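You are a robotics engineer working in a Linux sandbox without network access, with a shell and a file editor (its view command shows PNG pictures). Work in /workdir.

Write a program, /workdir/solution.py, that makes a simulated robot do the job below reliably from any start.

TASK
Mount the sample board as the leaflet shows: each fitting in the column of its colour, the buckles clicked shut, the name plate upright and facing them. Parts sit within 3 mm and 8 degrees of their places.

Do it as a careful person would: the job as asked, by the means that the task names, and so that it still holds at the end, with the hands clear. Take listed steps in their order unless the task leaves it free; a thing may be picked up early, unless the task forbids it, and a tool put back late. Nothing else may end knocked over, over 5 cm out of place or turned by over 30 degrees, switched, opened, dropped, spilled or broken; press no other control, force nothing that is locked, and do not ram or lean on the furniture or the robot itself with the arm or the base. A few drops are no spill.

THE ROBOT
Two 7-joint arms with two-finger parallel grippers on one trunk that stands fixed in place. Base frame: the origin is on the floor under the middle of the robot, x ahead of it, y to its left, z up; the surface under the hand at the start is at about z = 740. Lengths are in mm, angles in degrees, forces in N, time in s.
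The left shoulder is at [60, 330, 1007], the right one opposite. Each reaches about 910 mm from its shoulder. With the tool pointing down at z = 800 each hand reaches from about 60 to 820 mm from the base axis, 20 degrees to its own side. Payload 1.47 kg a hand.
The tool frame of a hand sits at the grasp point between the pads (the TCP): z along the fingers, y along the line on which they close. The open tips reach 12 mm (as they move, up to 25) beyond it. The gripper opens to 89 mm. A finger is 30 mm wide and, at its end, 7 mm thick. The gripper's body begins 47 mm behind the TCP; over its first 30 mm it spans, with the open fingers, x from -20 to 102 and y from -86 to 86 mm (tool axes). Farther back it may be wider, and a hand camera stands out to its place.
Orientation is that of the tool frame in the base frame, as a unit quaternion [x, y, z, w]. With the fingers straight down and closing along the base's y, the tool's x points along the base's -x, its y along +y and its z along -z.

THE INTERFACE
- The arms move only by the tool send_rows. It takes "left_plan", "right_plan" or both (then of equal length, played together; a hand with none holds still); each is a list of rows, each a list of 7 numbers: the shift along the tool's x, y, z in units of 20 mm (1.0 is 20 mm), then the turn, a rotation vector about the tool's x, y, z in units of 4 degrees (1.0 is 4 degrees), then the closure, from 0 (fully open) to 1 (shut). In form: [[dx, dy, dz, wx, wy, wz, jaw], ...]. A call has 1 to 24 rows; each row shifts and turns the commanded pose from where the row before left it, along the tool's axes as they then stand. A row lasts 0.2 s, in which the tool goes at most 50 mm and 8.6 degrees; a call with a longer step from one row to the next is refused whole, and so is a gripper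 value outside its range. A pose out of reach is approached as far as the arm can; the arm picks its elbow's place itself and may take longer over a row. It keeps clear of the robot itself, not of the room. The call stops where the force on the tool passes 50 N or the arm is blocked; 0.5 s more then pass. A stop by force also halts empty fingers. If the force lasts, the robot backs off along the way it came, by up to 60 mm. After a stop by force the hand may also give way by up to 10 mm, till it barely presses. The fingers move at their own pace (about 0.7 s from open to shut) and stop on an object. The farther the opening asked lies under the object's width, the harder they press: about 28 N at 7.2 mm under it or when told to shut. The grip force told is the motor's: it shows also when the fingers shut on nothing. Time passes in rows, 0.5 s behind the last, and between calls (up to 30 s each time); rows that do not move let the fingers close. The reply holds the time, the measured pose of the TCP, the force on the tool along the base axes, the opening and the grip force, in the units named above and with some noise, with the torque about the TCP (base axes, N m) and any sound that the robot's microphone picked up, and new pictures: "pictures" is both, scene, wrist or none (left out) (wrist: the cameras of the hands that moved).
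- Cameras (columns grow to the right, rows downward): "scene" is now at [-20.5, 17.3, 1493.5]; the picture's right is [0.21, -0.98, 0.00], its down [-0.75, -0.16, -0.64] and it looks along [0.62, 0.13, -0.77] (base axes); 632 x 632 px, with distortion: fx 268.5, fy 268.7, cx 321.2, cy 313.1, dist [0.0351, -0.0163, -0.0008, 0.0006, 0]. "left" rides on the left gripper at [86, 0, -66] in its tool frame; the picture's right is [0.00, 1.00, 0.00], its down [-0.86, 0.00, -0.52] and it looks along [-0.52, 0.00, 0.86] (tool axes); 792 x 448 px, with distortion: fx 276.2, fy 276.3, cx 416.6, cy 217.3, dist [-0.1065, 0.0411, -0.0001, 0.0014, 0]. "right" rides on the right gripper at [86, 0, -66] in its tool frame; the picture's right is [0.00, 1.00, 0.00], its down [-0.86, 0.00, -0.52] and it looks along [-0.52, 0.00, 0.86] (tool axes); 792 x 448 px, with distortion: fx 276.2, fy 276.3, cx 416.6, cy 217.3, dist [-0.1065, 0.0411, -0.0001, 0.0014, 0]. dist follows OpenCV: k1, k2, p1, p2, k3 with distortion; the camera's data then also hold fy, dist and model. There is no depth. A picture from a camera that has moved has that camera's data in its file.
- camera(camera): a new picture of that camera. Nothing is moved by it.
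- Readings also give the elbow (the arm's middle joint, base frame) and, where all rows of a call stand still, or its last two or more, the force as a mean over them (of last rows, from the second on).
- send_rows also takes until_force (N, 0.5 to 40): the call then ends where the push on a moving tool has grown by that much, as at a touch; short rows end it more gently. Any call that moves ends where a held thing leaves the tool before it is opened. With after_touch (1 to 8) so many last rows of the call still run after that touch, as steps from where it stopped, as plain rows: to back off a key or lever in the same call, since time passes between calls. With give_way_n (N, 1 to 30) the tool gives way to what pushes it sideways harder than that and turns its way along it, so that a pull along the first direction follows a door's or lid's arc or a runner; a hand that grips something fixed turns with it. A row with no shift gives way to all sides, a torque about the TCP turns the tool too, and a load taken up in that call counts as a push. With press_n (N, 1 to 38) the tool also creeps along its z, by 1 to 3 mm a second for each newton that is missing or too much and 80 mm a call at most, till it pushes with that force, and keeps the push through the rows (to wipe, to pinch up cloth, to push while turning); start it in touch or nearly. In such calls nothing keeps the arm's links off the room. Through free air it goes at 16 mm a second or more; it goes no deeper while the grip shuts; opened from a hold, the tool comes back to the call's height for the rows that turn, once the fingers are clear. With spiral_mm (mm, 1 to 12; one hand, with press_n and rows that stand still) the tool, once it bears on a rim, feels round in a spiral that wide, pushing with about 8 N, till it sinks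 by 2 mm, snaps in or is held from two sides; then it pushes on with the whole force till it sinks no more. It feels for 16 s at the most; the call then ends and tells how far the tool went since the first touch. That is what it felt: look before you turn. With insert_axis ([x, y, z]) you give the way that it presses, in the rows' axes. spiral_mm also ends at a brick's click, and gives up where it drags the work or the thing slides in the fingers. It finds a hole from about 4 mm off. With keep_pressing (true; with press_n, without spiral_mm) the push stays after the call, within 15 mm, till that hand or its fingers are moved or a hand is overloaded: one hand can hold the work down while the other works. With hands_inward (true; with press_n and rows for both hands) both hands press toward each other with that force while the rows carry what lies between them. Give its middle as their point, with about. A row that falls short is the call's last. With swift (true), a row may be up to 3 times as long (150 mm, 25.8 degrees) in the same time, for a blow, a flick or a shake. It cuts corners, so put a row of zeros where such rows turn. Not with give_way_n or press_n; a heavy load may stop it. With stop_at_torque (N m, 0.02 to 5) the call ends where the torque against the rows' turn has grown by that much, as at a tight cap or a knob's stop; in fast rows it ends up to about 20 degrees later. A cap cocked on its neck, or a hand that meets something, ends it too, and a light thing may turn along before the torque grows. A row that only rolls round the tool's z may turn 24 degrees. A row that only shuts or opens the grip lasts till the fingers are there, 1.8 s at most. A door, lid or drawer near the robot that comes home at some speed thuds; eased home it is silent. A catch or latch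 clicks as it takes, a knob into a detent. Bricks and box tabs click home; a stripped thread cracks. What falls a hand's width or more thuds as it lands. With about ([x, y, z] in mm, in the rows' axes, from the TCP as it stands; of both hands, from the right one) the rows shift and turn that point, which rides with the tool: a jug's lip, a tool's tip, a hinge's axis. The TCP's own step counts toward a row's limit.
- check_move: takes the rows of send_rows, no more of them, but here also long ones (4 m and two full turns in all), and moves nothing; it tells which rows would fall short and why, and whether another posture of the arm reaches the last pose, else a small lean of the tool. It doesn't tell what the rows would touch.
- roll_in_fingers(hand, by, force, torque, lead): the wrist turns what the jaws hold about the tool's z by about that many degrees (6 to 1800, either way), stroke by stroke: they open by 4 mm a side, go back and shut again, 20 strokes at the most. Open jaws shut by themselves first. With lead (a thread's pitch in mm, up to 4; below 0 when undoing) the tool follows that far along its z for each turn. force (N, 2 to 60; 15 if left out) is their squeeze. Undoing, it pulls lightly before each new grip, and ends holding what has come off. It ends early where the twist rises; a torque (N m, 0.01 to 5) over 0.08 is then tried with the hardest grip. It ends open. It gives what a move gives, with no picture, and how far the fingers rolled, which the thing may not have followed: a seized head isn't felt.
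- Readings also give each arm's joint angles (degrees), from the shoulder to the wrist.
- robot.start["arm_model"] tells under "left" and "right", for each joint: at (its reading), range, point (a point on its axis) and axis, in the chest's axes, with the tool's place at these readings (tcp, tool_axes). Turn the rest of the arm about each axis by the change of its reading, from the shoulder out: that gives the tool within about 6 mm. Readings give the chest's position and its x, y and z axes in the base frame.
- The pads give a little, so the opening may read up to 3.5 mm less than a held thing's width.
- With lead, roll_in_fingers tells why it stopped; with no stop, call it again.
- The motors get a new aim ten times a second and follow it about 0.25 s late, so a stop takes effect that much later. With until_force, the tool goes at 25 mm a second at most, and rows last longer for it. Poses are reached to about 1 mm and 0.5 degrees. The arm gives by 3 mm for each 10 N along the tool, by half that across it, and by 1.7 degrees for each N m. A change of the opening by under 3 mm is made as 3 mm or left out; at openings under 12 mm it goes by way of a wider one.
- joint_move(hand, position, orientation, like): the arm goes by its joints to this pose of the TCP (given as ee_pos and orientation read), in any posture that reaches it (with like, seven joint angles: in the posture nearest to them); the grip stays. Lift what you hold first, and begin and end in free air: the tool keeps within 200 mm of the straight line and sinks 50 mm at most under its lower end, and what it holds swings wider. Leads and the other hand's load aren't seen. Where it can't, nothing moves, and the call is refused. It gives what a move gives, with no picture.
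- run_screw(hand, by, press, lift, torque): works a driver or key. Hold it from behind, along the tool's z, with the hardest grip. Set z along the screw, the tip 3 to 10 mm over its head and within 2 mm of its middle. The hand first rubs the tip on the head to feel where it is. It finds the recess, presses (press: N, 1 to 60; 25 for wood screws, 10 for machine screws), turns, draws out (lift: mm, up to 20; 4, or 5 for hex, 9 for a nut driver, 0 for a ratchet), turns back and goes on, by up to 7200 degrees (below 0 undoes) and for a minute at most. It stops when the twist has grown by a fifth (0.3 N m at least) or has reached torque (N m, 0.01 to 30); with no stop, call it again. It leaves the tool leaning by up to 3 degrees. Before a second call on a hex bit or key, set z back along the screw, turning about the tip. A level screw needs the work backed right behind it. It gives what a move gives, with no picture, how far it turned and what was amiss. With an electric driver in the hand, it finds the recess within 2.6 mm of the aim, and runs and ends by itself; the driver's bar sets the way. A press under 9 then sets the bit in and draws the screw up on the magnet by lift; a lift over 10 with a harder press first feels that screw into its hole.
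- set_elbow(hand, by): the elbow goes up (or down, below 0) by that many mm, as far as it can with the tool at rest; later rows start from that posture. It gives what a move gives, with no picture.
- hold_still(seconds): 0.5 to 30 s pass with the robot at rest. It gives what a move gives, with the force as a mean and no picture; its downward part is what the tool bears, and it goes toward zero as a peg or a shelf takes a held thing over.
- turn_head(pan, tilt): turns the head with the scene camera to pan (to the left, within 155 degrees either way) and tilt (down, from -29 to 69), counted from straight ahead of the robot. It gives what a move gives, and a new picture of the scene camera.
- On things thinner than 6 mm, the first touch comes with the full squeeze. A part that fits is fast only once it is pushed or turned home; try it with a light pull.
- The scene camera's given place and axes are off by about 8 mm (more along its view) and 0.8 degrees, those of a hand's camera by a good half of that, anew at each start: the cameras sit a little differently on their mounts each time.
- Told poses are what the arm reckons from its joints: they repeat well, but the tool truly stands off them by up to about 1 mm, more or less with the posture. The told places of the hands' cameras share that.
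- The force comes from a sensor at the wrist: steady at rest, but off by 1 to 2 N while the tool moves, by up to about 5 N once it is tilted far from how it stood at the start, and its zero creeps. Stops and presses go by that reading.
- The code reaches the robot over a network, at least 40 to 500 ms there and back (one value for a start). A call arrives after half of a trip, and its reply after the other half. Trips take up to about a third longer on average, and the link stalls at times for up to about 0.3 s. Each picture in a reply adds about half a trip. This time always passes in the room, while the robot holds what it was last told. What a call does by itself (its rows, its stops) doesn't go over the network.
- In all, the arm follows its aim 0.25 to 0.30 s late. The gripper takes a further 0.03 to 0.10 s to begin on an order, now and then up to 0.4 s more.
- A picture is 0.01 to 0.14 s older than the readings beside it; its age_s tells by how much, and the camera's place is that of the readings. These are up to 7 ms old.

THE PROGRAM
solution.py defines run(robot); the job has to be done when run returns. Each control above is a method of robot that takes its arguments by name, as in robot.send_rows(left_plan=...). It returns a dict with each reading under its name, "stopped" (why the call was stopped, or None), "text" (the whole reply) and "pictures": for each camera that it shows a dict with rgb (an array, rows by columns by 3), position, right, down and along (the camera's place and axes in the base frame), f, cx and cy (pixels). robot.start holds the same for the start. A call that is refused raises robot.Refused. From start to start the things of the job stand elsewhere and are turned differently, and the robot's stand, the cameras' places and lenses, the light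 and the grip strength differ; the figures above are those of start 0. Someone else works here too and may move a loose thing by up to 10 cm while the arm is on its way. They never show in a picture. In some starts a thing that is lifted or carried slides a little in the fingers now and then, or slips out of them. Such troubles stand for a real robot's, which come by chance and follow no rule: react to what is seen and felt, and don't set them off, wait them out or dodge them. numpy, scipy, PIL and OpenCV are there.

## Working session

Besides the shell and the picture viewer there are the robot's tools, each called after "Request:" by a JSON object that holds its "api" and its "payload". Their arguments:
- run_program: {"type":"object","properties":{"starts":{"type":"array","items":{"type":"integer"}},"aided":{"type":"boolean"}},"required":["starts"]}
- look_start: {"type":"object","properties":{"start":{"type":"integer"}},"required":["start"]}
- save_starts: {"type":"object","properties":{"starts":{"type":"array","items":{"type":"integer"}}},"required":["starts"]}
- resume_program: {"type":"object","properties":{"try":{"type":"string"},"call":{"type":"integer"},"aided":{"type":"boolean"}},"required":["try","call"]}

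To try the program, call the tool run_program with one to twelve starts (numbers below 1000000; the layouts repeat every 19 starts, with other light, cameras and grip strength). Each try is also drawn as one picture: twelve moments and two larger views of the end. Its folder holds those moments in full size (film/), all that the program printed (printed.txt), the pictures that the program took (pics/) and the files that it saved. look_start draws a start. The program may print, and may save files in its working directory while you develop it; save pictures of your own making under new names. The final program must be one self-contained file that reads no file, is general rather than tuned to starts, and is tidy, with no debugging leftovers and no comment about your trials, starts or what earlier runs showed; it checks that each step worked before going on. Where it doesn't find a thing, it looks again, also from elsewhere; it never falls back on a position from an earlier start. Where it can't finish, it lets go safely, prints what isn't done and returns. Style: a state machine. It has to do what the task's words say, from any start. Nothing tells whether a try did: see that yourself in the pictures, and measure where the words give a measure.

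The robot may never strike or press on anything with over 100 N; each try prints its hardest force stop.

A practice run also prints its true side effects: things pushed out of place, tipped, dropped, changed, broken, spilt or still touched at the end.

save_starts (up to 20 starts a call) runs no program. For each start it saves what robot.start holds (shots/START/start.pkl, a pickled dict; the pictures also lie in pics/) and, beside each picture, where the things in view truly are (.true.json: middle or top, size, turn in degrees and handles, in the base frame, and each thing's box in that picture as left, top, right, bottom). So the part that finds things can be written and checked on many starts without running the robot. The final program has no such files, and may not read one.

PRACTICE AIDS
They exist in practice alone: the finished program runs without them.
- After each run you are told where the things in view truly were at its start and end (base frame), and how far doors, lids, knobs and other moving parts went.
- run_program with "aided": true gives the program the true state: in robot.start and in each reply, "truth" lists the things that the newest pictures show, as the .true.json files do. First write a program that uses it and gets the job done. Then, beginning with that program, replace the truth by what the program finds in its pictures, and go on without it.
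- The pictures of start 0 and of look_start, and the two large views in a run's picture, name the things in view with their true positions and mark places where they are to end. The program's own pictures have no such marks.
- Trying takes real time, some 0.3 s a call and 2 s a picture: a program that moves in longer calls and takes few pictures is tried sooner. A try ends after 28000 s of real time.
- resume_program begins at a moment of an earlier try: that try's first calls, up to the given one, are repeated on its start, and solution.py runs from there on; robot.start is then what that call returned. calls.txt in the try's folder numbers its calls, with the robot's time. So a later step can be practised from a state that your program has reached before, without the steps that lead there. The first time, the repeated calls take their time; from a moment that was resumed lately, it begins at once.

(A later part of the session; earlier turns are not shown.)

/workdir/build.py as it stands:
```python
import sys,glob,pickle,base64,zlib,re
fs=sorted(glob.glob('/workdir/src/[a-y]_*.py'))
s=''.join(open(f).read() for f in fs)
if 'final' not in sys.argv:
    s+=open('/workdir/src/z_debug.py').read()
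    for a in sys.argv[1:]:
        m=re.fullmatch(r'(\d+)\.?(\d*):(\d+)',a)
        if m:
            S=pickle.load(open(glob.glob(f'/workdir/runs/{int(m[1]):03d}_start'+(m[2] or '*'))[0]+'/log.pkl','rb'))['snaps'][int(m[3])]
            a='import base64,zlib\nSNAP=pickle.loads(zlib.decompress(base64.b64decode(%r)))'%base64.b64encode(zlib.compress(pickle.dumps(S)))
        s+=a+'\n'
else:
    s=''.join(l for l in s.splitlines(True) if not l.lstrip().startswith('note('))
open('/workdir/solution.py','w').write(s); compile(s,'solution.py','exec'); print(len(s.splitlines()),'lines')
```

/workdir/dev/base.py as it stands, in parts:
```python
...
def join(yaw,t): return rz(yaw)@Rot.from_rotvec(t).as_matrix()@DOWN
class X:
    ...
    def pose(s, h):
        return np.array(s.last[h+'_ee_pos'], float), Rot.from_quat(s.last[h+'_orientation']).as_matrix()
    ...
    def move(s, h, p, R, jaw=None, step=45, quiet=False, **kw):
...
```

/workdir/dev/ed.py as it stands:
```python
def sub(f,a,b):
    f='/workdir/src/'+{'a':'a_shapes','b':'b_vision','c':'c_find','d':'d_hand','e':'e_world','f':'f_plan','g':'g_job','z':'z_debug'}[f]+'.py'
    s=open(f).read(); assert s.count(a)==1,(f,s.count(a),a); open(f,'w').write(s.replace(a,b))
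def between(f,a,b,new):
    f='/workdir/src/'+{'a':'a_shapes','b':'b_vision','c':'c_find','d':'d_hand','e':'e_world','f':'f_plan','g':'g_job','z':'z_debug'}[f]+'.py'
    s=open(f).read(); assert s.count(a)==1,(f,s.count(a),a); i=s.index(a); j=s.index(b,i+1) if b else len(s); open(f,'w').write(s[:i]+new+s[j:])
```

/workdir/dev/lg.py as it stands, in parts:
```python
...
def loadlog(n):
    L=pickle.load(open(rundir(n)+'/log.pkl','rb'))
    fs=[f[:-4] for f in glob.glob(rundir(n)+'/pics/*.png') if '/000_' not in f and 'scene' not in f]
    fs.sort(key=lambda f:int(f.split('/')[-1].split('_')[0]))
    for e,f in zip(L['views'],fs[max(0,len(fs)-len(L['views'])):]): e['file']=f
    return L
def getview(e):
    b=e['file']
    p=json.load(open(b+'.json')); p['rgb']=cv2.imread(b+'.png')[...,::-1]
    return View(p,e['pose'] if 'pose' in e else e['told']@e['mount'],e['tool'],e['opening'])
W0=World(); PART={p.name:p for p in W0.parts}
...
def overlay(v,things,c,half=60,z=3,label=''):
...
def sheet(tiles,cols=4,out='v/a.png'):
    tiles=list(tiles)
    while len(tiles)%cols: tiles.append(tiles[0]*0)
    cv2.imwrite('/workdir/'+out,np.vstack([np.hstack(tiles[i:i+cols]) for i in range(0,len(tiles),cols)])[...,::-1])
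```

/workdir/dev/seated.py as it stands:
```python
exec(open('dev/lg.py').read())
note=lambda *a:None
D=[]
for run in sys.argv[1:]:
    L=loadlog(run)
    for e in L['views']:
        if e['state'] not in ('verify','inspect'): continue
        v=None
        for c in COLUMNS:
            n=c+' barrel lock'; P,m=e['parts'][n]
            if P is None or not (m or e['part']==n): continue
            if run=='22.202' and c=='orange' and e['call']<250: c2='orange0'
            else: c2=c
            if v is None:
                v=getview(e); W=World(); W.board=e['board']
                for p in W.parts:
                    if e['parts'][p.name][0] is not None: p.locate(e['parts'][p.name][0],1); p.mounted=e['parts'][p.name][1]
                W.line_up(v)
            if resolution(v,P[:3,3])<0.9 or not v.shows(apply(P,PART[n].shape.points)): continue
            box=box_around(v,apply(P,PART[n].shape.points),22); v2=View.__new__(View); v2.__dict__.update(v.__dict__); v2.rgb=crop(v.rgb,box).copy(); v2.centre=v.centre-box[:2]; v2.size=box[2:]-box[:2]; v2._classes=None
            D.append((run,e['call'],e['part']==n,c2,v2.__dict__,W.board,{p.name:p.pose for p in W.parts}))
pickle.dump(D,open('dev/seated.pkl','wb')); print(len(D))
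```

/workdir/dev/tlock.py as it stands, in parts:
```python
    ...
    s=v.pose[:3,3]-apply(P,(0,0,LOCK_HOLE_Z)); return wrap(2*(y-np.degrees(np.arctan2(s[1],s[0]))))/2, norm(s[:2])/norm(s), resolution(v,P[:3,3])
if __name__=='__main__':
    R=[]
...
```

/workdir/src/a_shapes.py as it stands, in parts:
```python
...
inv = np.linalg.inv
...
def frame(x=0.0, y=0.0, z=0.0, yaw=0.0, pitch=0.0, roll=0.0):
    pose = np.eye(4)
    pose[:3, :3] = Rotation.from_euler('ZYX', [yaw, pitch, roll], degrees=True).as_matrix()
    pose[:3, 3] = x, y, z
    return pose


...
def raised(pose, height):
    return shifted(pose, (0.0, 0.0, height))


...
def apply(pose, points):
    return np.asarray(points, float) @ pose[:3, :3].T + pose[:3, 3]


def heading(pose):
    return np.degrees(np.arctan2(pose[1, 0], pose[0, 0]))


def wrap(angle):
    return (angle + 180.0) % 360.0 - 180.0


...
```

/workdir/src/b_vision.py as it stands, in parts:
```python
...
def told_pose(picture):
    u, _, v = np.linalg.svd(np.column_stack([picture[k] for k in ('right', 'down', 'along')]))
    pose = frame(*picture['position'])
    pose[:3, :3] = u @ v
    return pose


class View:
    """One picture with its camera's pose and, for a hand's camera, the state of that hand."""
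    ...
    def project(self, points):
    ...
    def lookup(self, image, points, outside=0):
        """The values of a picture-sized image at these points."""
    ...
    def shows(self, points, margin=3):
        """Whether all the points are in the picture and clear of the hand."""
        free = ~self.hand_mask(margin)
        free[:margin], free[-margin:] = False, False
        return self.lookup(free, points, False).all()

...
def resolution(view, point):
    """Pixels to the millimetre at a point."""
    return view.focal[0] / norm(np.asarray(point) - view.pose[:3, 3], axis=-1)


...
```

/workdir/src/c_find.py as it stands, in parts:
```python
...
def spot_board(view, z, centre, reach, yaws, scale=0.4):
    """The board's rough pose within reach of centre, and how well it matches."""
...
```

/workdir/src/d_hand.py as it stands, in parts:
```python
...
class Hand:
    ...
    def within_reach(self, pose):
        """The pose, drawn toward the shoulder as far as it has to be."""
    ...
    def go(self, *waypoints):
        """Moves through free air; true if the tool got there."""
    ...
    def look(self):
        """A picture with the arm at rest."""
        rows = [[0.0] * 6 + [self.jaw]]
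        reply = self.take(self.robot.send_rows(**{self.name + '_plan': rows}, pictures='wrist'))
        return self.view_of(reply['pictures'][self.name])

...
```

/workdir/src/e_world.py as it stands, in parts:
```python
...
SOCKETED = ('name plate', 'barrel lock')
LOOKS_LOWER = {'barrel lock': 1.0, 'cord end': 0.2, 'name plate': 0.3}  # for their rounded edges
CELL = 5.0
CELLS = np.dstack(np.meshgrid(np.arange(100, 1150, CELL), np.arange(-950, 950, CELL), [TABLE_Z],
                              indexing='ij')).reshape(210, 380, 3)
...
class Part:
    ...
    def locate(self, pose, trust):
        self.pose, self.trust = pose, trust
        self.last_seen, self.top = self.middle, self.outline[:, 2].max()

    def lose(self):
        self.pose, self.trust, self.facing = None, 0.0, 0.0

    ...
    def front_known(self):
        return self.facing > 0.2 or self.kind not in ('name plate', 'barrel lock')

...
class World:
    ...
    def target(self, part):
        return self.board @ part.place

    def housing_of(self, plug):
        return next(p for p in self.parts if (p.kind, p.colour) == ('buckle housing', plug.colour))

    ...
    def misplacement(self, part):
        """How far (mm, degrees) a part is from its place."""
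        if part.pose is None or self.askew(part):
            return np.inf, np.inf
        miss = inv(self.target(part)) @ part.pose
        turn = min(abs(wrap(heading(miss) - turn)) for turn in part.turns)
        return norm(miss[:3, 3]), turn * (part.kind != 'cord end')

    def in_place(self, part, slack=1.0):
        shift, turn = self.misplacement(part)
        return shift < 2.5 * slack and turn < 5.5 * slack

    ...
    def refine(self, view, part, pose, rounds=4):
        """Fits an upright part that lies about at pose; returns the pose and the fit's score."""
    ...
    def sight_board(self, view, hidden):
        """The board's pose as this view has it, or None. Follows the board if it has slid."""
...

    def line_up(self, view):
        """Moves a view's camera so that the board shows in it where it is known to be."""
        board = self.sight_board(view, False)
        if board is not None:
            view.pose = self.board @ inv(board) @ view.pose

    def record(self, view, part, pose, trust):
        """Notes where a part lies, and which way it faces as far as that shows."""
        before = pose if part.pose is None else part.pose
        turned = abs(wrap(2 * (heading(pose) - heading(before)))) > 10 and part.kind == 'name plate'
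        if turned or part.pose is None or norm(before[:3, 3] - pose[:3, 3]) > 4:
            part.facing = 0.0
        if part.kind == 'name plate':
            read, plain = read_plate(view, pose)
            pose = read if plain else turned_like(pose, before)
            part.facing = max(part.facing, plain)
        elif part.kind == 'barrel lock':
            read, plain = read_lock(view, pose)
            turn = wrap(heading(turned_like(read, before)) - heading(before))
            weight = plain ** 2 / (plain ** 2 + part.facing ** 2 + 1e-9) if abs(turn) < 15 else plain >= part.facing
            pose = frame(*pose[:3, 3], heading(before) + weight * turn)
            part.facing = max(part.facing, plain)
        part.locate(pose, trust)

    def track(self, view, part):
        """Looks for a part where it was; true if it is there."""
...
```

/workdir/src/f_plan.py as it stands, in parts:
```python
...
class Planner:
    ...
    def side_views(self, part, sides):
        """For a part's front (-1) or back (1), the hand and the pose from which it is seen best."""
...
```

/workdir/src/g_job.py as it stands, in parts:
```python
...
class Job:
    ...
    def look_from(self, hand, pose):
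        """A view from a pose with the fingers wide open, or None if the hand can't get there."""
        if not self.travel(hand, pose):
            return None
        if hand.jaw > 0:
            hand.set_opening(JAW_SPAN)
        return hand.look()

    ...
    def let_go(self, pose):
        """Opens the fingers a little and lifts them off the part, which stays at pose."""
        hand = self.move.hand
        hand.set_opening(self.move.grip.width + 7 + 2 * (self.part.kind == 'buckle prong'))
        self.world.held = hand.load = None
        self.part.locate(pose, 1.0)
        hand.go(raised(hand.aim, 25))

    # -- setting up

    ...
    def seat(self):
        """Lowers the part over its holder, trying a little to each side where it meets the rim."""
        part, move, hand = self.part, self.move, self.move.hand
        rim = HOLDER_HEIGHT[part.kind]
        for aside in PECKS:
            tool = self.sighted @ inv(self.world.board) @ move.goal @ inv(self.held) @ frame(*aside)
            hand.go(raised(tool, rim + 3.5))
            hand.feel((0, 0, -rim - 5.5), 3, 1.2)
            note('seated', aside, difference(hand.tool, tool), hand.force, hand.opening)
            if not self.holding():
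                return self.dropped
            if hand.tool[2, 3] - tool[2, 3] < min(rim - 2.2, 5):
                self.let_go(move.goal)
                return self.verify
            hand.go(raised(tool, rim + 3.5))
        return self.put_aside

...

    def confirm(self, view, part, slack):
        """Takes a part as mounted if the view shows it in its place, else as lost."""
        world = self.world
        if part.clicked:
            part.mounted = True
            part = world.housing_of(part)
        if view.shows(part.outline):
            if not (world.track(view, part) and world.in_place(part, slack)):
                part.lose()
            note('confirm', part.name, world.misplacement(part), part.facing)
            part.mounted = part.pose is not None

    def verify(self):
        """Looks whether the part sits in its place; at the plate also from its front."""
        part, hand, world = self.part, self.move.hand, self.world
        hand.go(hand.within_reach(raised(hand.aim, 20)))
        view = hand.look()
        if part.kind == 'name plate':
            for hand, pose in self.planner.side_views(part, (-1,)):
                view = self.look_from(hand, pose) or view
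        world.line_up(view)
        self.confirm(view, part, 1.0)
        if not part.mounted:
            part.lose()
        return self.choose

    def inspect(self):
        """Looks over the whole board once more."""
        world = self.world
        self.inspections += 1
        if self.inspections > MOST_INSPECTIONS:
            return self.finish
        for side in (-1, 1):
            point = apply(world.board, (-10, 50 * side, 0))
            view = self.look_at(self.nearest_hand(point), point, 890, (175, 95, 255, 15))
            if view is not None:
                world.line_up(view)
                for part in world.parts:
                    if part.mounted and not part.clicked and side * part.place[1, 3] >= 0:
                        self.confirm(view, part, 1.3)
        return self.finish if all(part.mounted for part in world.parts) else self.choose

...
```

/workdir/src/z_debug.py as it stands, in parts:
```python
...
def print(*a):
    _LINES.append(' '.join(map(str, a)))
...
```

View /workdir/v/a.png

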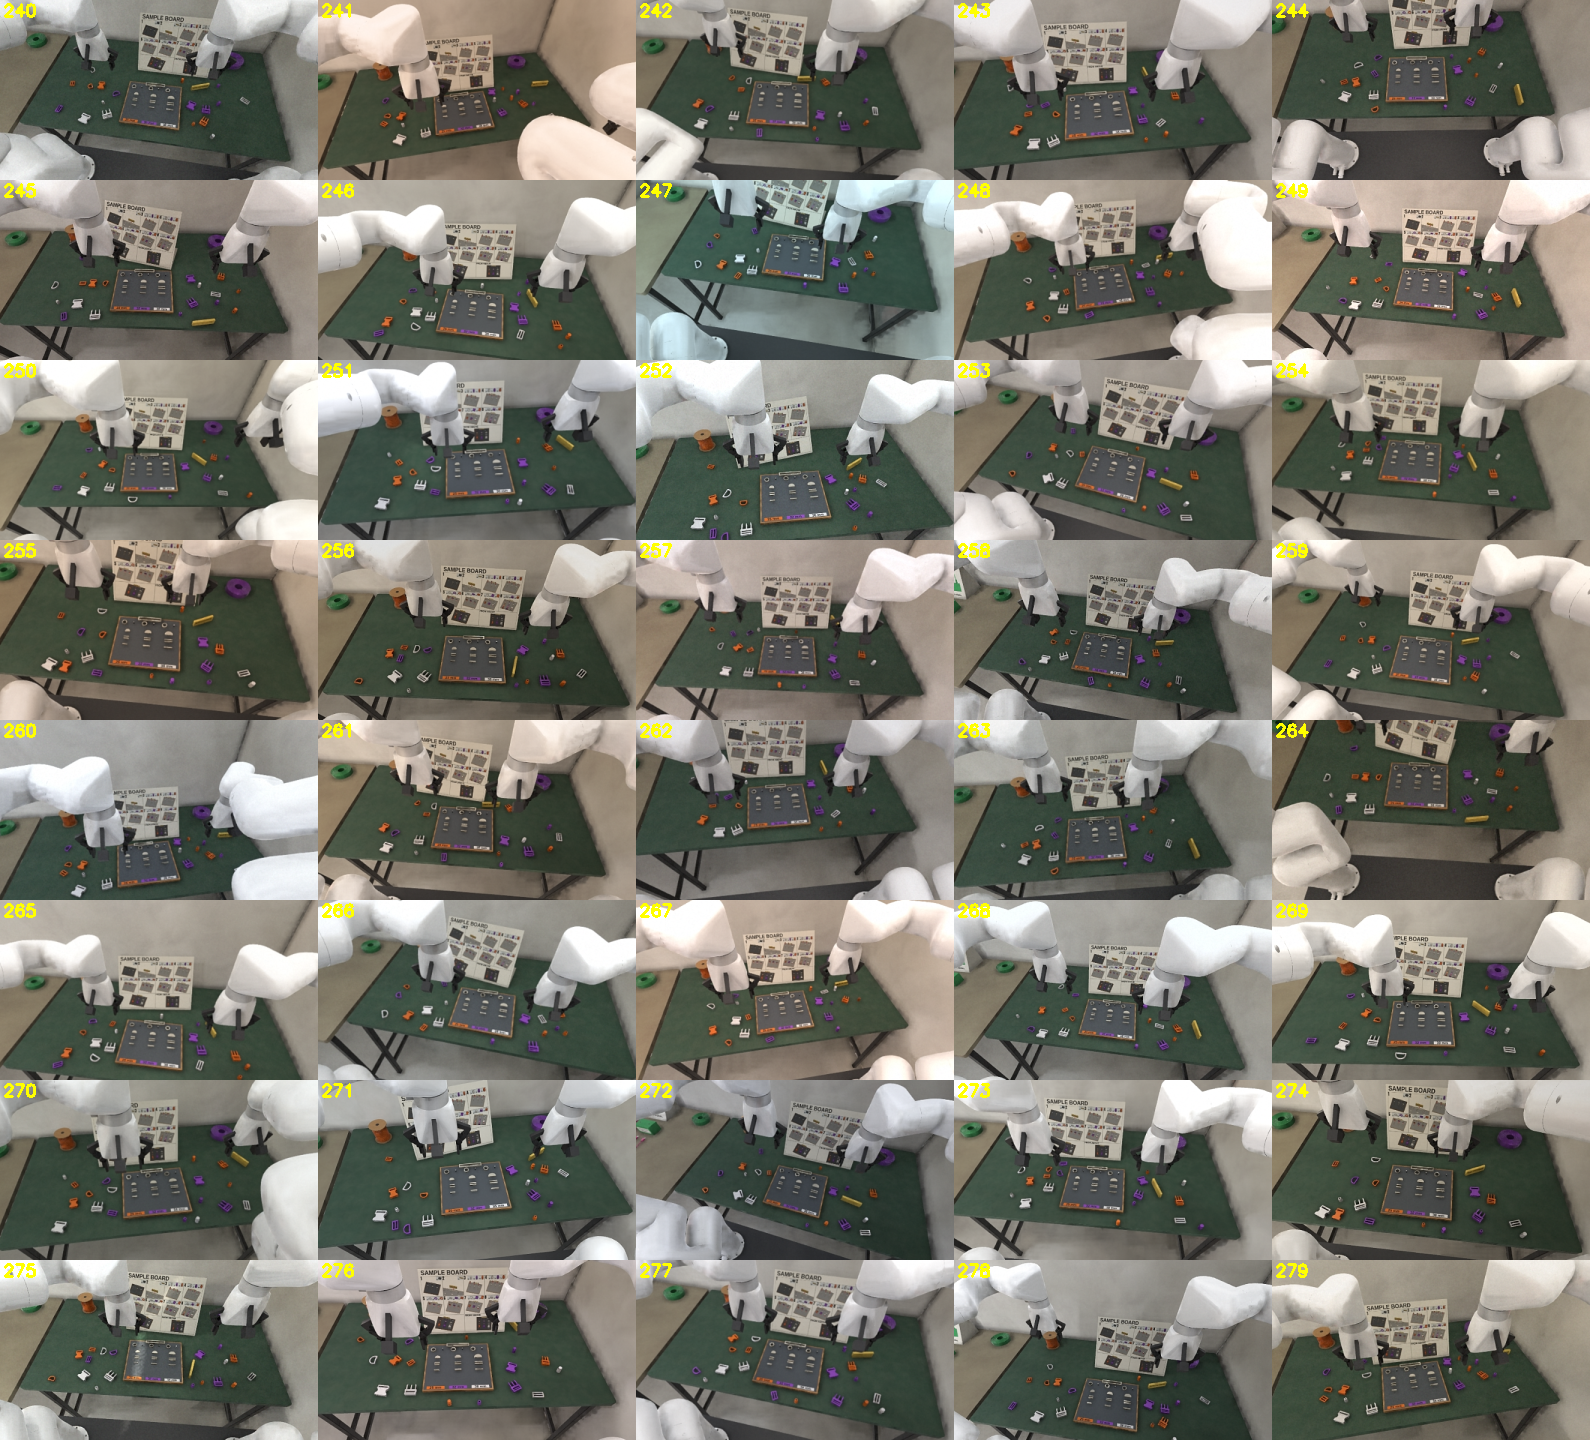

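Request:
{"api": "save_starts", "payload": {"starts": [280,281,282,283,284,285,286,287,288,289,290,291,292,293,294,295,296,297,298,299]}}

```text
shots/280: start.pkl, pics/000_scene.true.json, pics/000_right.true.json, pics/000_left.true.json
shots/281: start.pkl, pics/000_scene.true.json, pics/000_right.true.json, pics/000_left.true.json
shots/282: start.pkl, pics/000_scene.true.json, pics/000_right.true.json, pics/000_left.true.json
shots/283: start.pkl, pics/000_scene.true.json, pics/000_right.true.json, pics/000_left.true.json
shots/284: start.pkl, pics/000_scene.true.json, pics/000_right.true.json, pics/000_left.true.json
shots/285: start.pkl, pics/000_scene.true.json, pics/000_right.true.json, pics/000_left.true.json
shots/286: start.pkl, pics/000_scene.true.json, pics/000_right.true.json, pics/000_left.true.json
shots/287: start.pkl, pics/000_scene.true.json, pics/000_right.true.json, pics/000_left.true.json
shots/288: start.pkl, pics/000_scene.true.json, pics/000_right.true.json, pics/000_left.true.json
shots/289: start.pkl, pics/000_scene.true.json, pics/000_right.true.json, pics/000_left.true.json
shots/290: start.pkl, pics/000_scene.true.json, pics/000_right.true.json, pics/000_left.true.json
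shots/291: start.pkl, pics/000_scene.true.json, pics/000_right.true.json, pics/000_left.true.json
shots/292: start.pkl, pics/000_scene.true.json, pics/000_right.true.json, pics/000_left.true.json
shots/293: start.pkl, pics/000_scene.true.json, pics/000_right.true.json, pics/000_left.true.json
shots/294: start.pkl, pics/000_scene.true.json, pics/000_right.true.json, pics/000_left.true.json
shots/295: start.pkl, pics/000_scene.true.json, pics/000_right.true.json, pics/000_left.true.json
shots/296: start.pkl, pics/000_scene.true.json, pics/000_right.true.json, pics/000_left.true.json
shots/297: start.pkl, pics/000_scene.true.json, pics/000_right.true.json, pics/000_left.true.json
shots/298: start.pkl, pics/000_scene.true.json, pics/000_right.true.json, pics/000_left.true.json
shots/299: start.pkl, pics/000_scene.true.json, pics/000_right.true.json, pics/000_left.true.json
```

Request:
{"api": "save_starts", "payload": {"starts": [300,301,302,303,304,305,306,307,308,309,310,311,312,313,314,315,316,317,318,319]}}

```text
shots/300: start.pkl, pics/000_scene.true.json, pics/000_right.true.json, pics/000_left.true.json
shots/301: start.pkl, pics/000_scene.true.json, pics/000_right.true.json, pics/000_left.true.json
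shots/302: start.pkl, pics/000_scene.true.json, pics/000_right.true.json, pics/000_left.true.json
shots/303: start.pkl, pics/000_scene.true.json, pics/000_right.true.json, pics/000_left.true.json
shots/304: start.pkl, pics/000_scene.true.json, pics/000_right.true.json, pics/000_left.true.json
shots/305: start.pkl, pics/000_scene.true.json, pics/000_right.true.json, pics/000_left.true.json
shots/306: start.pkl, pics/000_scene.true.json, pics/000_right.true.json, pics/000_left.true.json
shots/307: start.pkl, pics/000_scene.true.json, pics/000_right.true.json, pics/000_left.true.json
shots/308: start.pkl, pics/000_scene.true.json, pics/000_right.true.json, pics/000_left.true.json
shots/309: start.pkl, pics/000_scene.true.json, pics/000_right.true.json, pics/000_left.true.json
shots/310: start.pkl, pics/000_scene.true.json, pics/000_right.true.json, pics/000_left.true.json
shots/311: start.pkl, pics/000_scene.true.json, pics/000_right.true.json, pics/000_left.true.json
shots/312: start.pkl, pics/000_scene.true.json, pics/000_right.true.json, pics/000_left.true.json
shots/313: start.pkl, pics/000_scene.true.json, pics/000_right.true.json, pics/000_left.true.json
shots/314: start.pkl, pics/000_scene.true.json, pics/000_right.true.json, pics/000_left.true.json
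shots/315: start.pkl, pics/000_scene.true.json, pics/000_right.true.json, pics/000_left.true.json
shots/316: start.pkl, pics/000_scene.true.json, pics/000_right.true.json, pics/000_left.true.json
shots/317: start.pkl, pics/000_scene.true.json, pics/000_right.true.json, pics/000_left.true.json
shots/318: start.pkl, pics/000_scene.true.json, pics/000_right.true.json, pics/000_left.true.json
shots/319: start.pkl, pics/000_scene.true.json, pics/000_right.true.json, pics/000_left.true.json
```

Request:
{"api": "save_starts", "payload": {"starts": [320,321,322,323,324,325,326,327,328,329,330,331,332,333,334,335,336,337,338,339]}}

```text
shots/320: start.pkl, pics/000_scene.true.json, pics/000_right.true.json, pics/000_left.true.json
shots/321: start.pkl, pics/000_scene.true.json, pics/000_right.true.json, pics/000_left.true.json
shots/322: start.pkl, pics/000_scene.true.json, pics/000_right.true.json, pics/000_left.true.json
shots/323: start.pkl, pics/000_scene.true.json, pics/000_right.true.json, pics/000_left.true.json
shots/324: start.pkl, pics/000_scene.true.json, pics/000_right.true.json, pics/000_left.true.json
shots/325: start.pkl, pics/000_scene.true.json, pics/000_right.true.json, pics/000_left.true.json
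shots/326: start.pkl, pics/000_scene.true.json, pics/000_right.true.json, pics/000_left.true.json
shots/327: start.pkl, pics/000_scene.true.json, pics/000_right.true.json, pics/000_left.true.json
shots/328: start.pkl, pics/000_scene.true.json, pics/000_right.true.json, pics/000_left.true.json
shots/329: start.pkl, pics/000_scene.true.json, pics/000_right.true.json, pics/000_left.true.json
shots/330: start.pkl, pics/000_scene.true.json, pics/000_right.true.json, pics/000_left.true.json
shots/331: start.pkl, pics/000_scene.true.json, pics/000_right.true.json, pics/000_left.true.json
shots/332: start.pkl, pics/000_scene.true.json, pics/000_right.true.json, pics/000_left.true.json
shots/333: start.pkl, pics/000_scene.true.json, pics/000_right.true.json, pics/000_left.true.json
shots/334: start.pkl, pics/000_scene.true.json, pics/000_right.true.json, pics/000_left.true.json
shots/335: start.pkl, pics/000_scene.true.json, pics/000_right.true.json, pics/000_left.true.json
shots/336: start.pkl, pics/000_scene.true.json, pics/000_right.true.json, pics/000_left.true.json
shots/337: start.pkl, pics/000_scene.true.json, pics/000_right.true.json, pics/000_left.true.json
shots/338: start.pkl, pics/000_scene.true.json, pics/000_right.true.json, pics/000_left.true.json
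shots/339: start.pkl, pics/000_scene.true.json, pics/000_right.true.json, pics/000_left.true.json
```

Request:
{"api": "save_starts", "payload": {"starts": [340,341,342,343,344,345,346,347,348,349,350,351,352,353,354,355,356,357,358,359]}}

```text
shots/340: start.pkl, pics/000_scene.true.json, pics/000_right.true.json, pics/000_left.true.json
shots/341: start.pkl, pics/000_scene.true.json, pics/000_right.true.json, pics/000_left.true.json
shots/342: start.pkl, pics/000_scene.true.json, pics/000_right.true.json, pics/000_left.true.json
shots/343: start.pkl, pics/000_scene.true.json, pics/000_right.true.json, pics/000_left.true.json
shots/344: start.pkl, pics/000_scene.true.json, pics/000_right.true.json, pics/000_left.true.json
shots/345: start.pkl, pics/000_scene.true.json, pics/000_right.true.json, pics/000_left.true.json
shots/346: start.pkl, pics/000_scene.true.json, pics/000_right.true.json, pics/000_left.true.json
shots/347: start.pkl, pics/000_scene.true.json, pics/000_right.true.json, pics/000_left.true.json
shots/348: start.pkl, pics/000_scene.true.json, pics/000_right.true.json, pics/000_left.true.json
shots/349: start.pkl, pics/000_scene.true.json, pics/000_right.true.json, pics/000_left.true.json
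shots/350: start.pkl, pics/000_scene.true.json, pics/000_right.true.json, pics/000_left.true.json
shots/351: start.pkl, pics/000_scene.true.json, pics/000_right.true.json, pics/000_left.true.json
shots/352: start.pkl, pics/000_scene.true.json, pics/000_right.true.json, pics/000_left.true.json
shots/353: start.pkl, pics/000_scene.true.json, pics/000_right.true.json, pics/000_left.true.json
shots/354: start.pkl, pics/000_scene.true.json, pics/000_right.true.json, pics/000_left.true.json
shots/355: start.pkl, pics/000_scene.true.json, pics/000_right.true.json, pics/000_left.true.json
shots/356: start.pkl, pics/000_scene.true.json, pics/000_right.true.json, pics/000_left.true.json
shots/357: start.pkl, pics/000_scene.true.json, pics/000_right.true.json, pics/000_left.true.json
shots/358: start.pkl, pics/000_scene.true.json, pics/000_right.true.json, pics/000_left.true.json
shots/359: start.pkl, pics/000_scene.true.json, pics/000_right.true.json, pics/000_left.true.json
```

```bash
cd /workdir && cat > dev/sunfind.py <<'E'
exec(open('dev/lg.py').read())
import os
R=[]
for s in sorted(map(int,os.listdir('shots'))):
    if s<int(sys.argv[1]): continue
    b=f'shots/{s}/pics/000_scene'; p=json.load(open(b+'.json')); p['rgb']=cv2.imread(b+'.png')[...,::-1]
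    v=View(p,told_pose(p)); B,sc=spot_board(v,756,(520,0),200,(0,))
    x,y=np.meshgrid(np.arange(-100,100,3),np.arange(-135,135,3)); pts=apply(B,np.dstack([x,y,0*x]))
    g=v.lookup(v.rgb[...,1],pts).astype('u1'); g=cv2.medianBlur(g,13).astype(float)
    sm=cv2.medianBlur(v.rgb.astype('u1'),5).astype(float); green=(sm[...,1]>1.1*sm[...,0])&(sm[...,1]>1.1*sm[...,2]); med=np.median(sm[green][:,1])
    R.append((np.percentile(g,93)/np.median(g),(green&(sm[...,1]>1.5*med)).sum(),s,sc,B[:2,3]))
for r in sorted(R,key=lambda r:-r[0])[:22]: print(round(r[0],2),r[1],r[2],round(r[3],2),end=' | ')
print(); print([(r[2],int(r[1])) for r in sorted(R,key=lambda r:-r[1])[:15]]); print('lowest board scores',[(r[2],round(r[3],2)) for r in sorted(R,key=lambda r:r[3])[:8]])
E
python dev/sunfind.py 0
```

```text
1.78 2945 217 0.77 | 1.72 550 212 0.72 | 1.69 243 308 0.75 | 1.4 450 275 0.77 | 1.38 434 224 0.68 | 1.35 165 322 0.74 | 1.32 303 299 0.75 | 1.2 57 295 0.75 | 1.2 361 354 0.77 | 1.08 88 290 0.69 | 1.08 217 352 0.74 | 1.07 689 311 0.78 | 1.07 220 242 0.7 | 1.06 118 225 0.78 | 1.06 354 235 0.76 | 1.06 170 244 0.79 | 1.06 4 334 0.7 | 1.06 410 328 0.78 | 1.06 241 238 0.74 | 1.06 956 278 0.78 | 1.06 813 201 0.79 | 1.06 645 274 0.8 | 
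[(217, 2945), (247, 1498), (234, 1274), (348, 1248), (304, 1243), (257, 1195), (8, 1151), (258, 1143), (316, 1093), (220, 1028), (249, 964), (278, 956), (296, 951), (2, 887), (291, 837)]
lowest board scores [(255, 0.67), (4, 0.67), (223, 0.68), (224, 0.68), (301, 0.69), (290, 0.69), (242, 0.7), (334, 0.7)]
```

```bash
cd /workdir && python - <<'E'
import cv2,numpy as np
T=[]
for s in (217,212,308,275,224,322,299,295,354):
    im=cv2.imread(f'shots/{s}/pics/000_scene.png')[190:430,100:560].copy(); cv2.putText(im,str(s),(3,16),0,.55,(0,255,255),2); T.append(im)
cv2.imwrite('v/a.png',np.vstack([np.hstack(T[i:i+3]) for i in (0,3,6)]))
E
```

```text
(no output)
```

View /workdir/v/a.png

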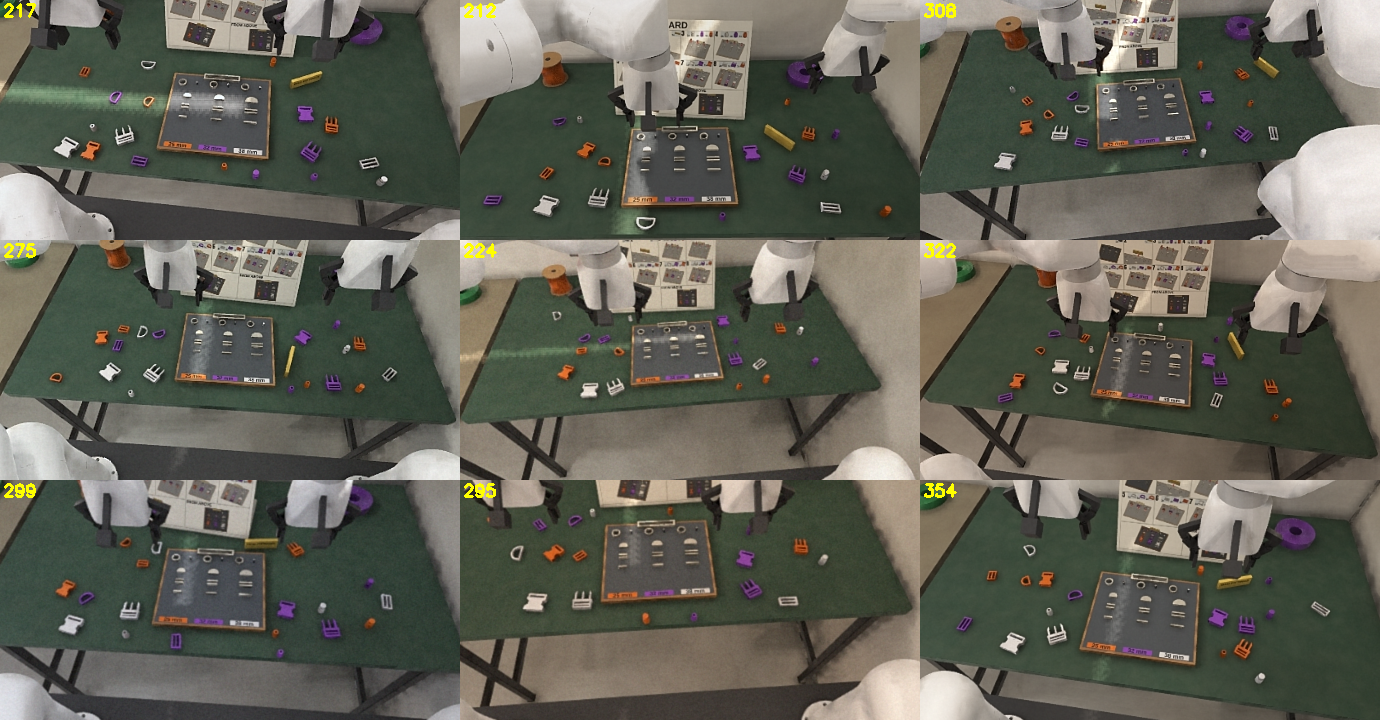

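```bash
cd /workdir && python dev/seated.py 26.210 26.211 26.212 26.213 26.233 26.218 26.201 26.204 26.203 26.235 && cat > dev/tseat.py <<'E'
exec(open('dev/lg.py').read())
import collections,os
note=lambda *a:None
def mkv(d): v=View.__new__(View); v.__dict__.update(d); return v
TR={210:(1,-3,-2),211:(0,4,-4),212:(1,1,-9),213:(1,4,1),233:(0,-1,0),218:(0,0,-1),201:(-1,0,-1),204:(7,0,0),203:(-1,0,-5),235:(-2,-9,0)}
if not os.path.exists('/tmp/S.pkl'):
    S=[]
    for run,call,first,c,d,board,poses in pickle.load(open('dev/seated.pkl','rb')):
        v=mkv(d); W0.board=board
        for p in W0.parts:
            p.pose=None
            if poses[p.name] is not None: p.locate(poses[p.name],1)
        part=PART[c+' barrel lock']; T=W0.target(part); P,sc=W0.refine(v,part,T,6)
        S.append((run,call,first,c,d,P,TR[int(run[3:])][['orange','purple','white'].index(c)]))
    pickle.dump(S,open('/tmp/S.pkl','wb'))
S=[(r,k,f,c,mkv(d),P,y) for r,k,f,c,d,P,y in pickle.load(open('/tmp/S.pkl','rb'))]
def report(reader,verbose=True):
    G=collections.defaultdict(list)
    for r,k,f,c,v,P,y in S:
        s=v.pose[:3,3]-P[:3,3]; a=wrap(np.degrees(np.arctan2(s[1],s[0]))-180)
        Q,pl=reader(v,P)
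        if pl>0.55 and abs(a)<40: G[r,c].append((wrap(2*(heading(Q)-y))/2,a,resolution(v,P[:3,3])))
    if verbose:
        for k,g in G.items(): print(k[0][3:],k[1][0],' '.join(f'{e:+.1f}({a:.0f})' for e,a,res in g))
    E=np.array([x for g in G.values() for x in g]); M=[np.mean([x[0] for x in g[:3]]) for g in G.values()]
    print('n',len(E),'rms',np.sqrt(np.mean(E[:,0]**2)).round(2),'max',np.abs(E[:,0]).max().round(1),'mean',E[:,0].mean().round(2),'avg3 rms',np.sqrt(np.mean(np.square(M))).round(2),'max',np.abs(M).max().round(1),'slope',np.polyfit(E[:,1],E[:,0],1))
if __name__=='__main__': report(read_lock)
E
rm -f /tmp/S.pkl; python dev/tseat.py
```

```text
298
210 w +0.3(0) -1.5(15) +0.6(-30) -1.2(10) -0.8(8) +1.2(6) +1.8(35)
210 p -0.0(1) +1.5(29) -0.3(8) +1.6(6) +2.1(36)
210 o -0.9(1) -0.0(16) -1.2(8) -1.2(6) -2.6(-22)
211 w +0.4(1) -1.3(14) -0.6(-31) -0.2(8) +0.6(8) -2.7(-24)
211 p +3.0(-2) +1.0(25) -1.1(6) -1.6(6) +1.9(37)
211 o +0.2(-2) -1.0(-19) -2.0(-24)
212 w -1.0(3) +0.9(-29) -1.4(12)
212 p -2.2(3) -0.1(28)
212 o +3.2(2) -0.7(0)
213 w -17.3(-0) -0.3(11) -0.2(-30) +0.0(8) -0.2(6) +0.9(34)
213 p +19.7(-1) -3.3(-16) +1.7(24) -0.6(39) -2.3(7) -2.4(-26)
213 o -3.0(-1) -0.8(12) -0.4(5) -1.6(-25)
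233 w -0.4(1) +0.3(16) +2.1(-29) -0.8(10) -0.2(8) +1.3(36)
233 p -1.9(1) +0.5(28) +1.0(-40) -2.1(8) -1.4(-23)
233 o -2.0(2) +0.1(15) -0.5(8) -0.5(6) -2.4(-23)
218 w +0.5(1) -0.7(13) -0.4(-29) -0.6(8) -0.1(7) -1.7(-24)
218 p +1.2(1) -1.7(26) -1.5(-40) -0.9(6) +1.7(6) -0.8(38)
218 o +0.3(0) -0.8(13) +0.5(40) +1.9(38)
201 w -0.6(2) +1.6(15) -0.9(-31) -2.1(9) -0.5(8) +1.3(35)
201 p +1.3(2) +1.4(28) +0.2(9) -0.9(8) -2.4(5) +1.7(36)
201 o -2.6(0) -0.7(-14) -0.8(7) -0.5(6) +1.3(35)
204 w -2.8(-0) +0.5(12) -0.7(-30) -0.9(8) -1.2(8) +0.3(5) +1.4(38)
204 p -1.3(0) +1.7(25) +1.7(39) +1.4(-37) +1.2(5) -1.2(-24)
204 o -2.9(-1) -1.3(-20) +0.9(39) +0.7(5) +2.1(36)
203 w -0.9(-3) -0.3(13) -2.7(-32) -0.6(8) +0.1(6) +2.8(36)
203 p -1.5(-3) -0.3(25) +0.9(5) +1.5(36)
203 o +0.3(-1) -0.8(13) +0.0(7) -2.1(-24)
235 w -0.2(2) -0.9(28) +2.9(-28) +0.2(10) +1.2(7) -1.6(-24)
235 p -1.0(2) +2.4(28) +2.0(11) +1.1(8) +0.4(6) +0.4(-24)
235 o +2.1(1) -0.7(-15) +0.5(8) +0.9(37)
n 151 rms 2.56 max 19.7 mean -0.15 avg3 rms 1.74 max 6.0 slope [ 0.03 -0.29]
```

```bash
cd /workdir && python - <<'E'
exec(open('dev/ed.py').read())
sub('e',"""            pose = frame(*pose[:3, 3], heading(before) + weight * turn)
            part.facing = max(part.facing, plain)
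""","""            pose = frame(*pose[:3, 3], heading(before) + weight * turn)
            part.facing = np.hypot(part.facing, plain) if abs(turn) < 15 else max(part.facing, plain)
""")
sub('e',"return shift < 2.5 * slack and turn < 5.5 * slack","return shift < 2.5 * slack and turn < 4.0 * slack")
sub('e',"        return self.facing > 0.2 or self.kind not in ('name plate', 'barrel lock')","        return self.facing >= BARELY_KNOWN or self.kind not in SOCKETED")
sub('e',"CELL = 5.0\n","BARELY_KNOWN = 0.2  # of the way that a part faces\nCELL = 5.0\n")
sub('g',"""        self.part.locate(pose, 1.0)
        hand.go(raised(hand.aim, 25))
""","""        self.part.locate(pose, 1.0)
        self.part.facing = min(self.part.facing, BARELY_KNOWN)
        hand.go(raised(hand.aim, 25))
""")
sub('g',"                self.let_go(move.goal)\n","                self.let_go(self.world.target(part))\n")
between('g',"    def confirm(self, view, part, slack):","    def inspect(self):",'''    def confirm(self, views, part, slack):
        """Takes a part as mounted if the views show it in its place. A lock that has only turned
        in its socket stays known; any other part that is not in its place counts as lost."""
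        world = self.world
        there = [world.track(view, part) for view in views if view.shows(part.outline)]
        if there:
            part.mounted = there[-1] and world.in_place(part, slack)
            note('confirm', part.name, there, np.array(world.misplacement(part)), part.facing)
            turned = part.kind == 'barrel lock' and there[-1] and world.misplacement(part)[0] < 2.5
            if not (part.mounted or turned):
                part.lose()
        return bool(there)

    def verify(self):
        """Looks whether the part sits in its place; at the plate and the locks also from the front."""
        part, hand, world = self.part, self.move.hand, self.world
        hand.go(hand.within_reach(raised(hand.aim, 20)))
        views = [hand.look()]
        if part.kind in SOCKETED:
            views += [self.look_from(*way) for way in self.planner.side_views(part, (-1,))]
        views = [world.lined_up(view) for view in views if view is not None]
        if part.clicked:
            part.mounted = True
            self.confirm(views, world.housing_of(part), 1.0)
        elif not self.confirm(views, part, 1.0):
            part.lose()
        return self.choose

''')
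sub('g',"""                world.line_up(view)
                for part in world.parts:
                    if part.mounted and not part.clicked and side * part.place[1, 3] >= 0:
                        self.confirm(view, part, 1.3)
""","""                views = [world.lined_up(view)]
                for part in world.parts:
                    if part.mounted and not part.clicked and side * part.place[1, 3] >= 0:
                        self.confirm(views, part, 1.3)
""")
sub('e','''    def line_up(self, view):
        """Moves a view's camera so that the board shows in it where it is known to be."""
        board = self.sight_board(view, False)
        if board is not None:
            view.pose = self.board @ inv(board) @ view.pose
''','''    def lined_up(self, view):
        """The view, with its camera moved so that the board shows where it is known to be."""
        board = self.sight_board(view, False)
        if board is not None:
            view.pose = self.board @ inv(board) @ view.pose
        return view
''')
E
sed -i 's/W.line_up(v)/W.lined_up(v)/' dev/seated.py
python - <<'E'
exec(open('dev/lg.py').read())
L=loadlog('22.224'); tiles=[]
for e in L['views']:
    if e['state'] in ('approach',) and e['part'] in ('purple strap ring','orange strap ring','purple strap slider','orange strap slider') or e['state']=='verify' and 'ring' in e['part']:
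        v=getview(e); P=e['parts'][e['part']][0]; c=v.project(P[:3,3]); a=overlay(v,[],c,50,2,f"{e['call']} {e['state']}")
        cl=v.classes; m=np.zeros_like(v.rgb)
        for k,col in dict(mat=(0,120,0),field=(90,90,120),orange=(255,140,0),purple=(160,0,200),white=(255,255,255)).items(): m[cl[k]]=col
        v2=getview(e); v2.rgb=m; tiles.append(np.vstack([a,overlay(v2,[],c,50,2)]))
sheet(tiles,len(tiles))
E
python build.py "STOP_AT=lambda J: J.state_name=='search' and J.vain_searches>0"
```

```text
2498 lines
```

View /workdir/v/a.png

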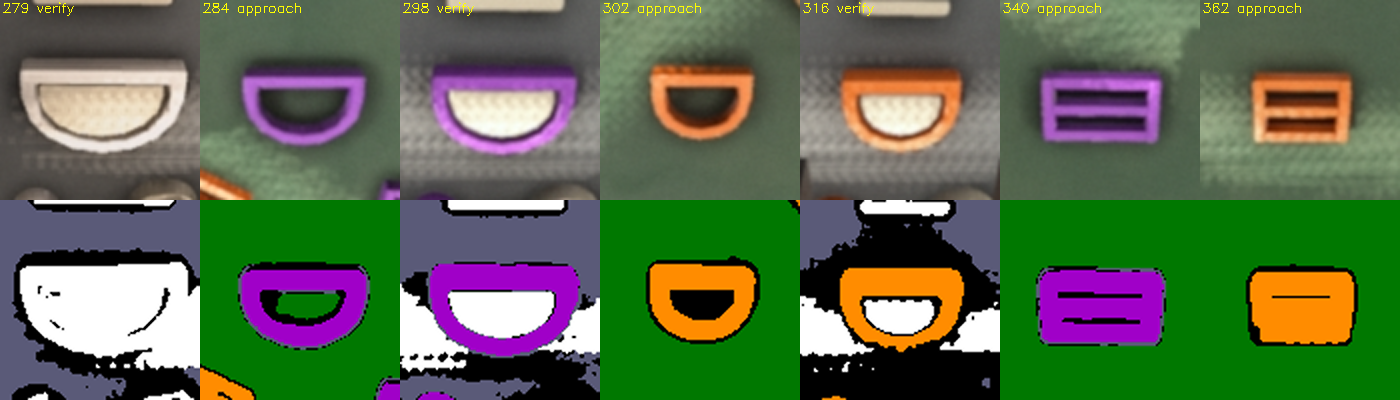

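Request:
{"api": "run_program", "payload": {"starts": [217,308]}}

```text
start 217: the program ran to its end; ended at 644 s after 354 calls; force stops 0; side effects: none; picture: runs/033_start217/film.png
truly, at the start (base frame, mm): orange buckle housing middle [284.0, 395.0, 746.0], turned -100.0 degrees; orange strap slider middle [551.0, 508.0, 744.0], turned 176.0 degrees; orange strap ring middle [460.0, 282.0, 744.0], turned -21.0 degrees; orange barrel lock middle [644.0, -85.0, 755.0], turned 8.0 degrees; orange cord end middle [275.0, 33.0, 749.0], turned 156.0 degrees; purple buckle housing middle [462.0, -182.0, 746.0], turned -87.0 degrees; purple strap slider middle [268.0, 259.0, 744.0], turned 84.0 degrees; purple strap ring middle [465.0, 385.0, 744.0], turned -13.0 degrees; purple barrel lock middle [259.0, -50.0, 755.0], turned 98.0 degrees; purple cord end middle [272.0, -198.0, 749.0], turned 131.0 degrees; white buckle housing middle [286.0, 463.0, 746.0], turned -111.0 degrees; white strap slider middle [325.0, -341.0, 744.0], turned 108.0 degrees; white strap ring middle [599.0, 315.0, 744.0], turned 89.0 degrees; white barrel lock middle [276.0, -361.0, 755.0], turned -15.0 degrees; white cord end middle [353.0, 412.0, 749.0], turned -147.0 degrees; name plate middle [580.0, -185.0, 756.0], turned -64.0 degrees
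truly, at the end (base frame, mm): orange buckle housing middle [284.0, 395.0, 746.0], turned -100.0 degrees; orange strap slider middle [551.0, 508.0, 744.0], turned 176.0 degrees; orange strap ring middle [460.0, 282.0, 744.0], turned -21.0 degrees; orange barrel lock middle [530.0, 187.0, 771.0], turned 87.0 degrees; orange cord end middle [530.0, 143.0, 765.0], turned 141.0 degrees; purple buckle housing middle [462.0, -182.0, 746.0], turned -87.0 degrees; purple strap slider middle [268.0, 259.0, 744.0], turned 84.0 degrees; purple strap ring middle [486.0, 70.0, 760.0], turned -89.0 degrees; purple barrel lock middle [530.0, 93.0, 771.0], turned 91.0 degrees; purple cord end middle [530.0, 48.0, 765.0], turned 131.0 degrees; white buckle housing middle [286.0, 463.0, 746.0], turned -111.0 degrees; white strap slider middle [325.0, -341.0, 744.0], turned 108.0 degrees; white strap ring middle [486.0, -25.0, 760.0], turned -90.0 degrees; white barrel lock middle [530.0, -3.0, 771.0], turned 90.0 degrees; white cord end middle [530.0, -47.0, 765.0], turned 168.0 degrees; name plate middle [558.0, 71.0, 773.0], turned -90.0 degrees
unmounted: ['purple strap ring', 'orange strap ring', 'white strap slider', 'purple strap slider', 'orange strap slider', 'white buckle housing', 'purple buckle housing', 'orange buckle housing', 'white buckle prong', 'purple buckle prong', 'orange buckle prong'] snaps 0

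start 308: the program ran to its end; ended at 426 s after 201 calls; force stops 0; side effects: none; picture: runs/033_start308/film.png
truly, at the start (base frame, mm): orange buckle housing middle [515.0, 293.0, 746.0], turned -82.0 degrees; orange strap slider middle [625.0, 302.0, 744.0], turned -142.0 degrees; orange strap ring middle [559.0, 229.0, 744.0], turned 37.0 degrees; orange barrel lock middle [726.0, -313.0, 755.0], turned -117.0 degrees; orange cord end middle [535.0, -444.0, 749.0], turned -137.0 degrees; purple buckle housing middle [580.0, -304.0, 746.0], turned -90.0 degrees; purple strap slider middle [442.0, 118.0, 744.0], turned -107.0 degrees; purple strap ring middle [629.0, 148.0, 744.0], turned 134.0 degrees; purple barrel lock middle [457.0, -280.0, 755.0], turned -128.0 degrees; purple cord end middle [372.0, -190.0, 749.0], turned -95.0 degrees; white buckle housing middle [400.0, 336.0, 746.0], turned -105.0 degrees; white strap slider middle [414.0, -477.0, 744.0], turned -13.0 degrees; white strap ring middle [571.0, 121.0, 744.0], turned 80.0 degrees; white barrel lock middle [363.0, -240.0, 755.0], turned -65.0 degrees; white cord end middle [679.0, 358.0, 749.0], turned -173.0 degrees; name plate middle [690.0, -550.0, 756.0], turned 28.0 degrees
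truly, at the end (base frame, mm): orange buckle housing middle [515.0, 293.0, 746.0], turned -82.0 degrees; orange strap slider middle [625.0, 302.0, 744.0], turned -142.0 degrees; orange strap ring middle [559.0, 229.0, 744.0], turned 37.0 degrees; orange barrel lock middle [630.0, 38.0, 771.0], turned -81.0 degrees; orange cord end middle [535.0, -444.0, 749.0], turned -137.0 degrees; purple buckle housing middle [580.0, -304.0, 746.0], turned -90.0 degrees; purple strap slider middle [442.0, 118.0, 744.0], turned -107.0 degrees; purple strap ring middle [629.0, 148.0, 744.0], turned 134.0 degrees; purple barrel lock middle [630.0, -58.0, 771.0], turned -89.0 degrees; purple cord end middle [372.0, -190.0, 749.0], turned -95.0 degrees; white buckle housing middle [400.0, 336.0, 746.0], turned -105.0 degrees; white strap slider middle [414.0, -477.0, 744.0], turned -13.0 degrees; white strap ring middle [571.0, 121.0, 744.0], turned 80.0 degrees; white barrel lock middle [631.0, -152.0, 771.0], turned 90.0 degrees; white cord end middle [679.0, 358.0, 749.0], turned -173.0 degrees; name plate middle [658.0, -80.0, 773.0], turned -90.0 degrees
unmounted: ['orange barrel lock', 'white cord end', 'purple cord end', 'orange cord end', 'white strap ring', 'purple strap ring', 'orange strap ring', 'white strap slider', 'purple strap slider', 'orange strap slider', 'white buckle housing', 'purple buckle housing', 'orange buckle housing', 'white buckle prong', 'purple buckle prong', 'orange buckle prong'] snaps 0
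```

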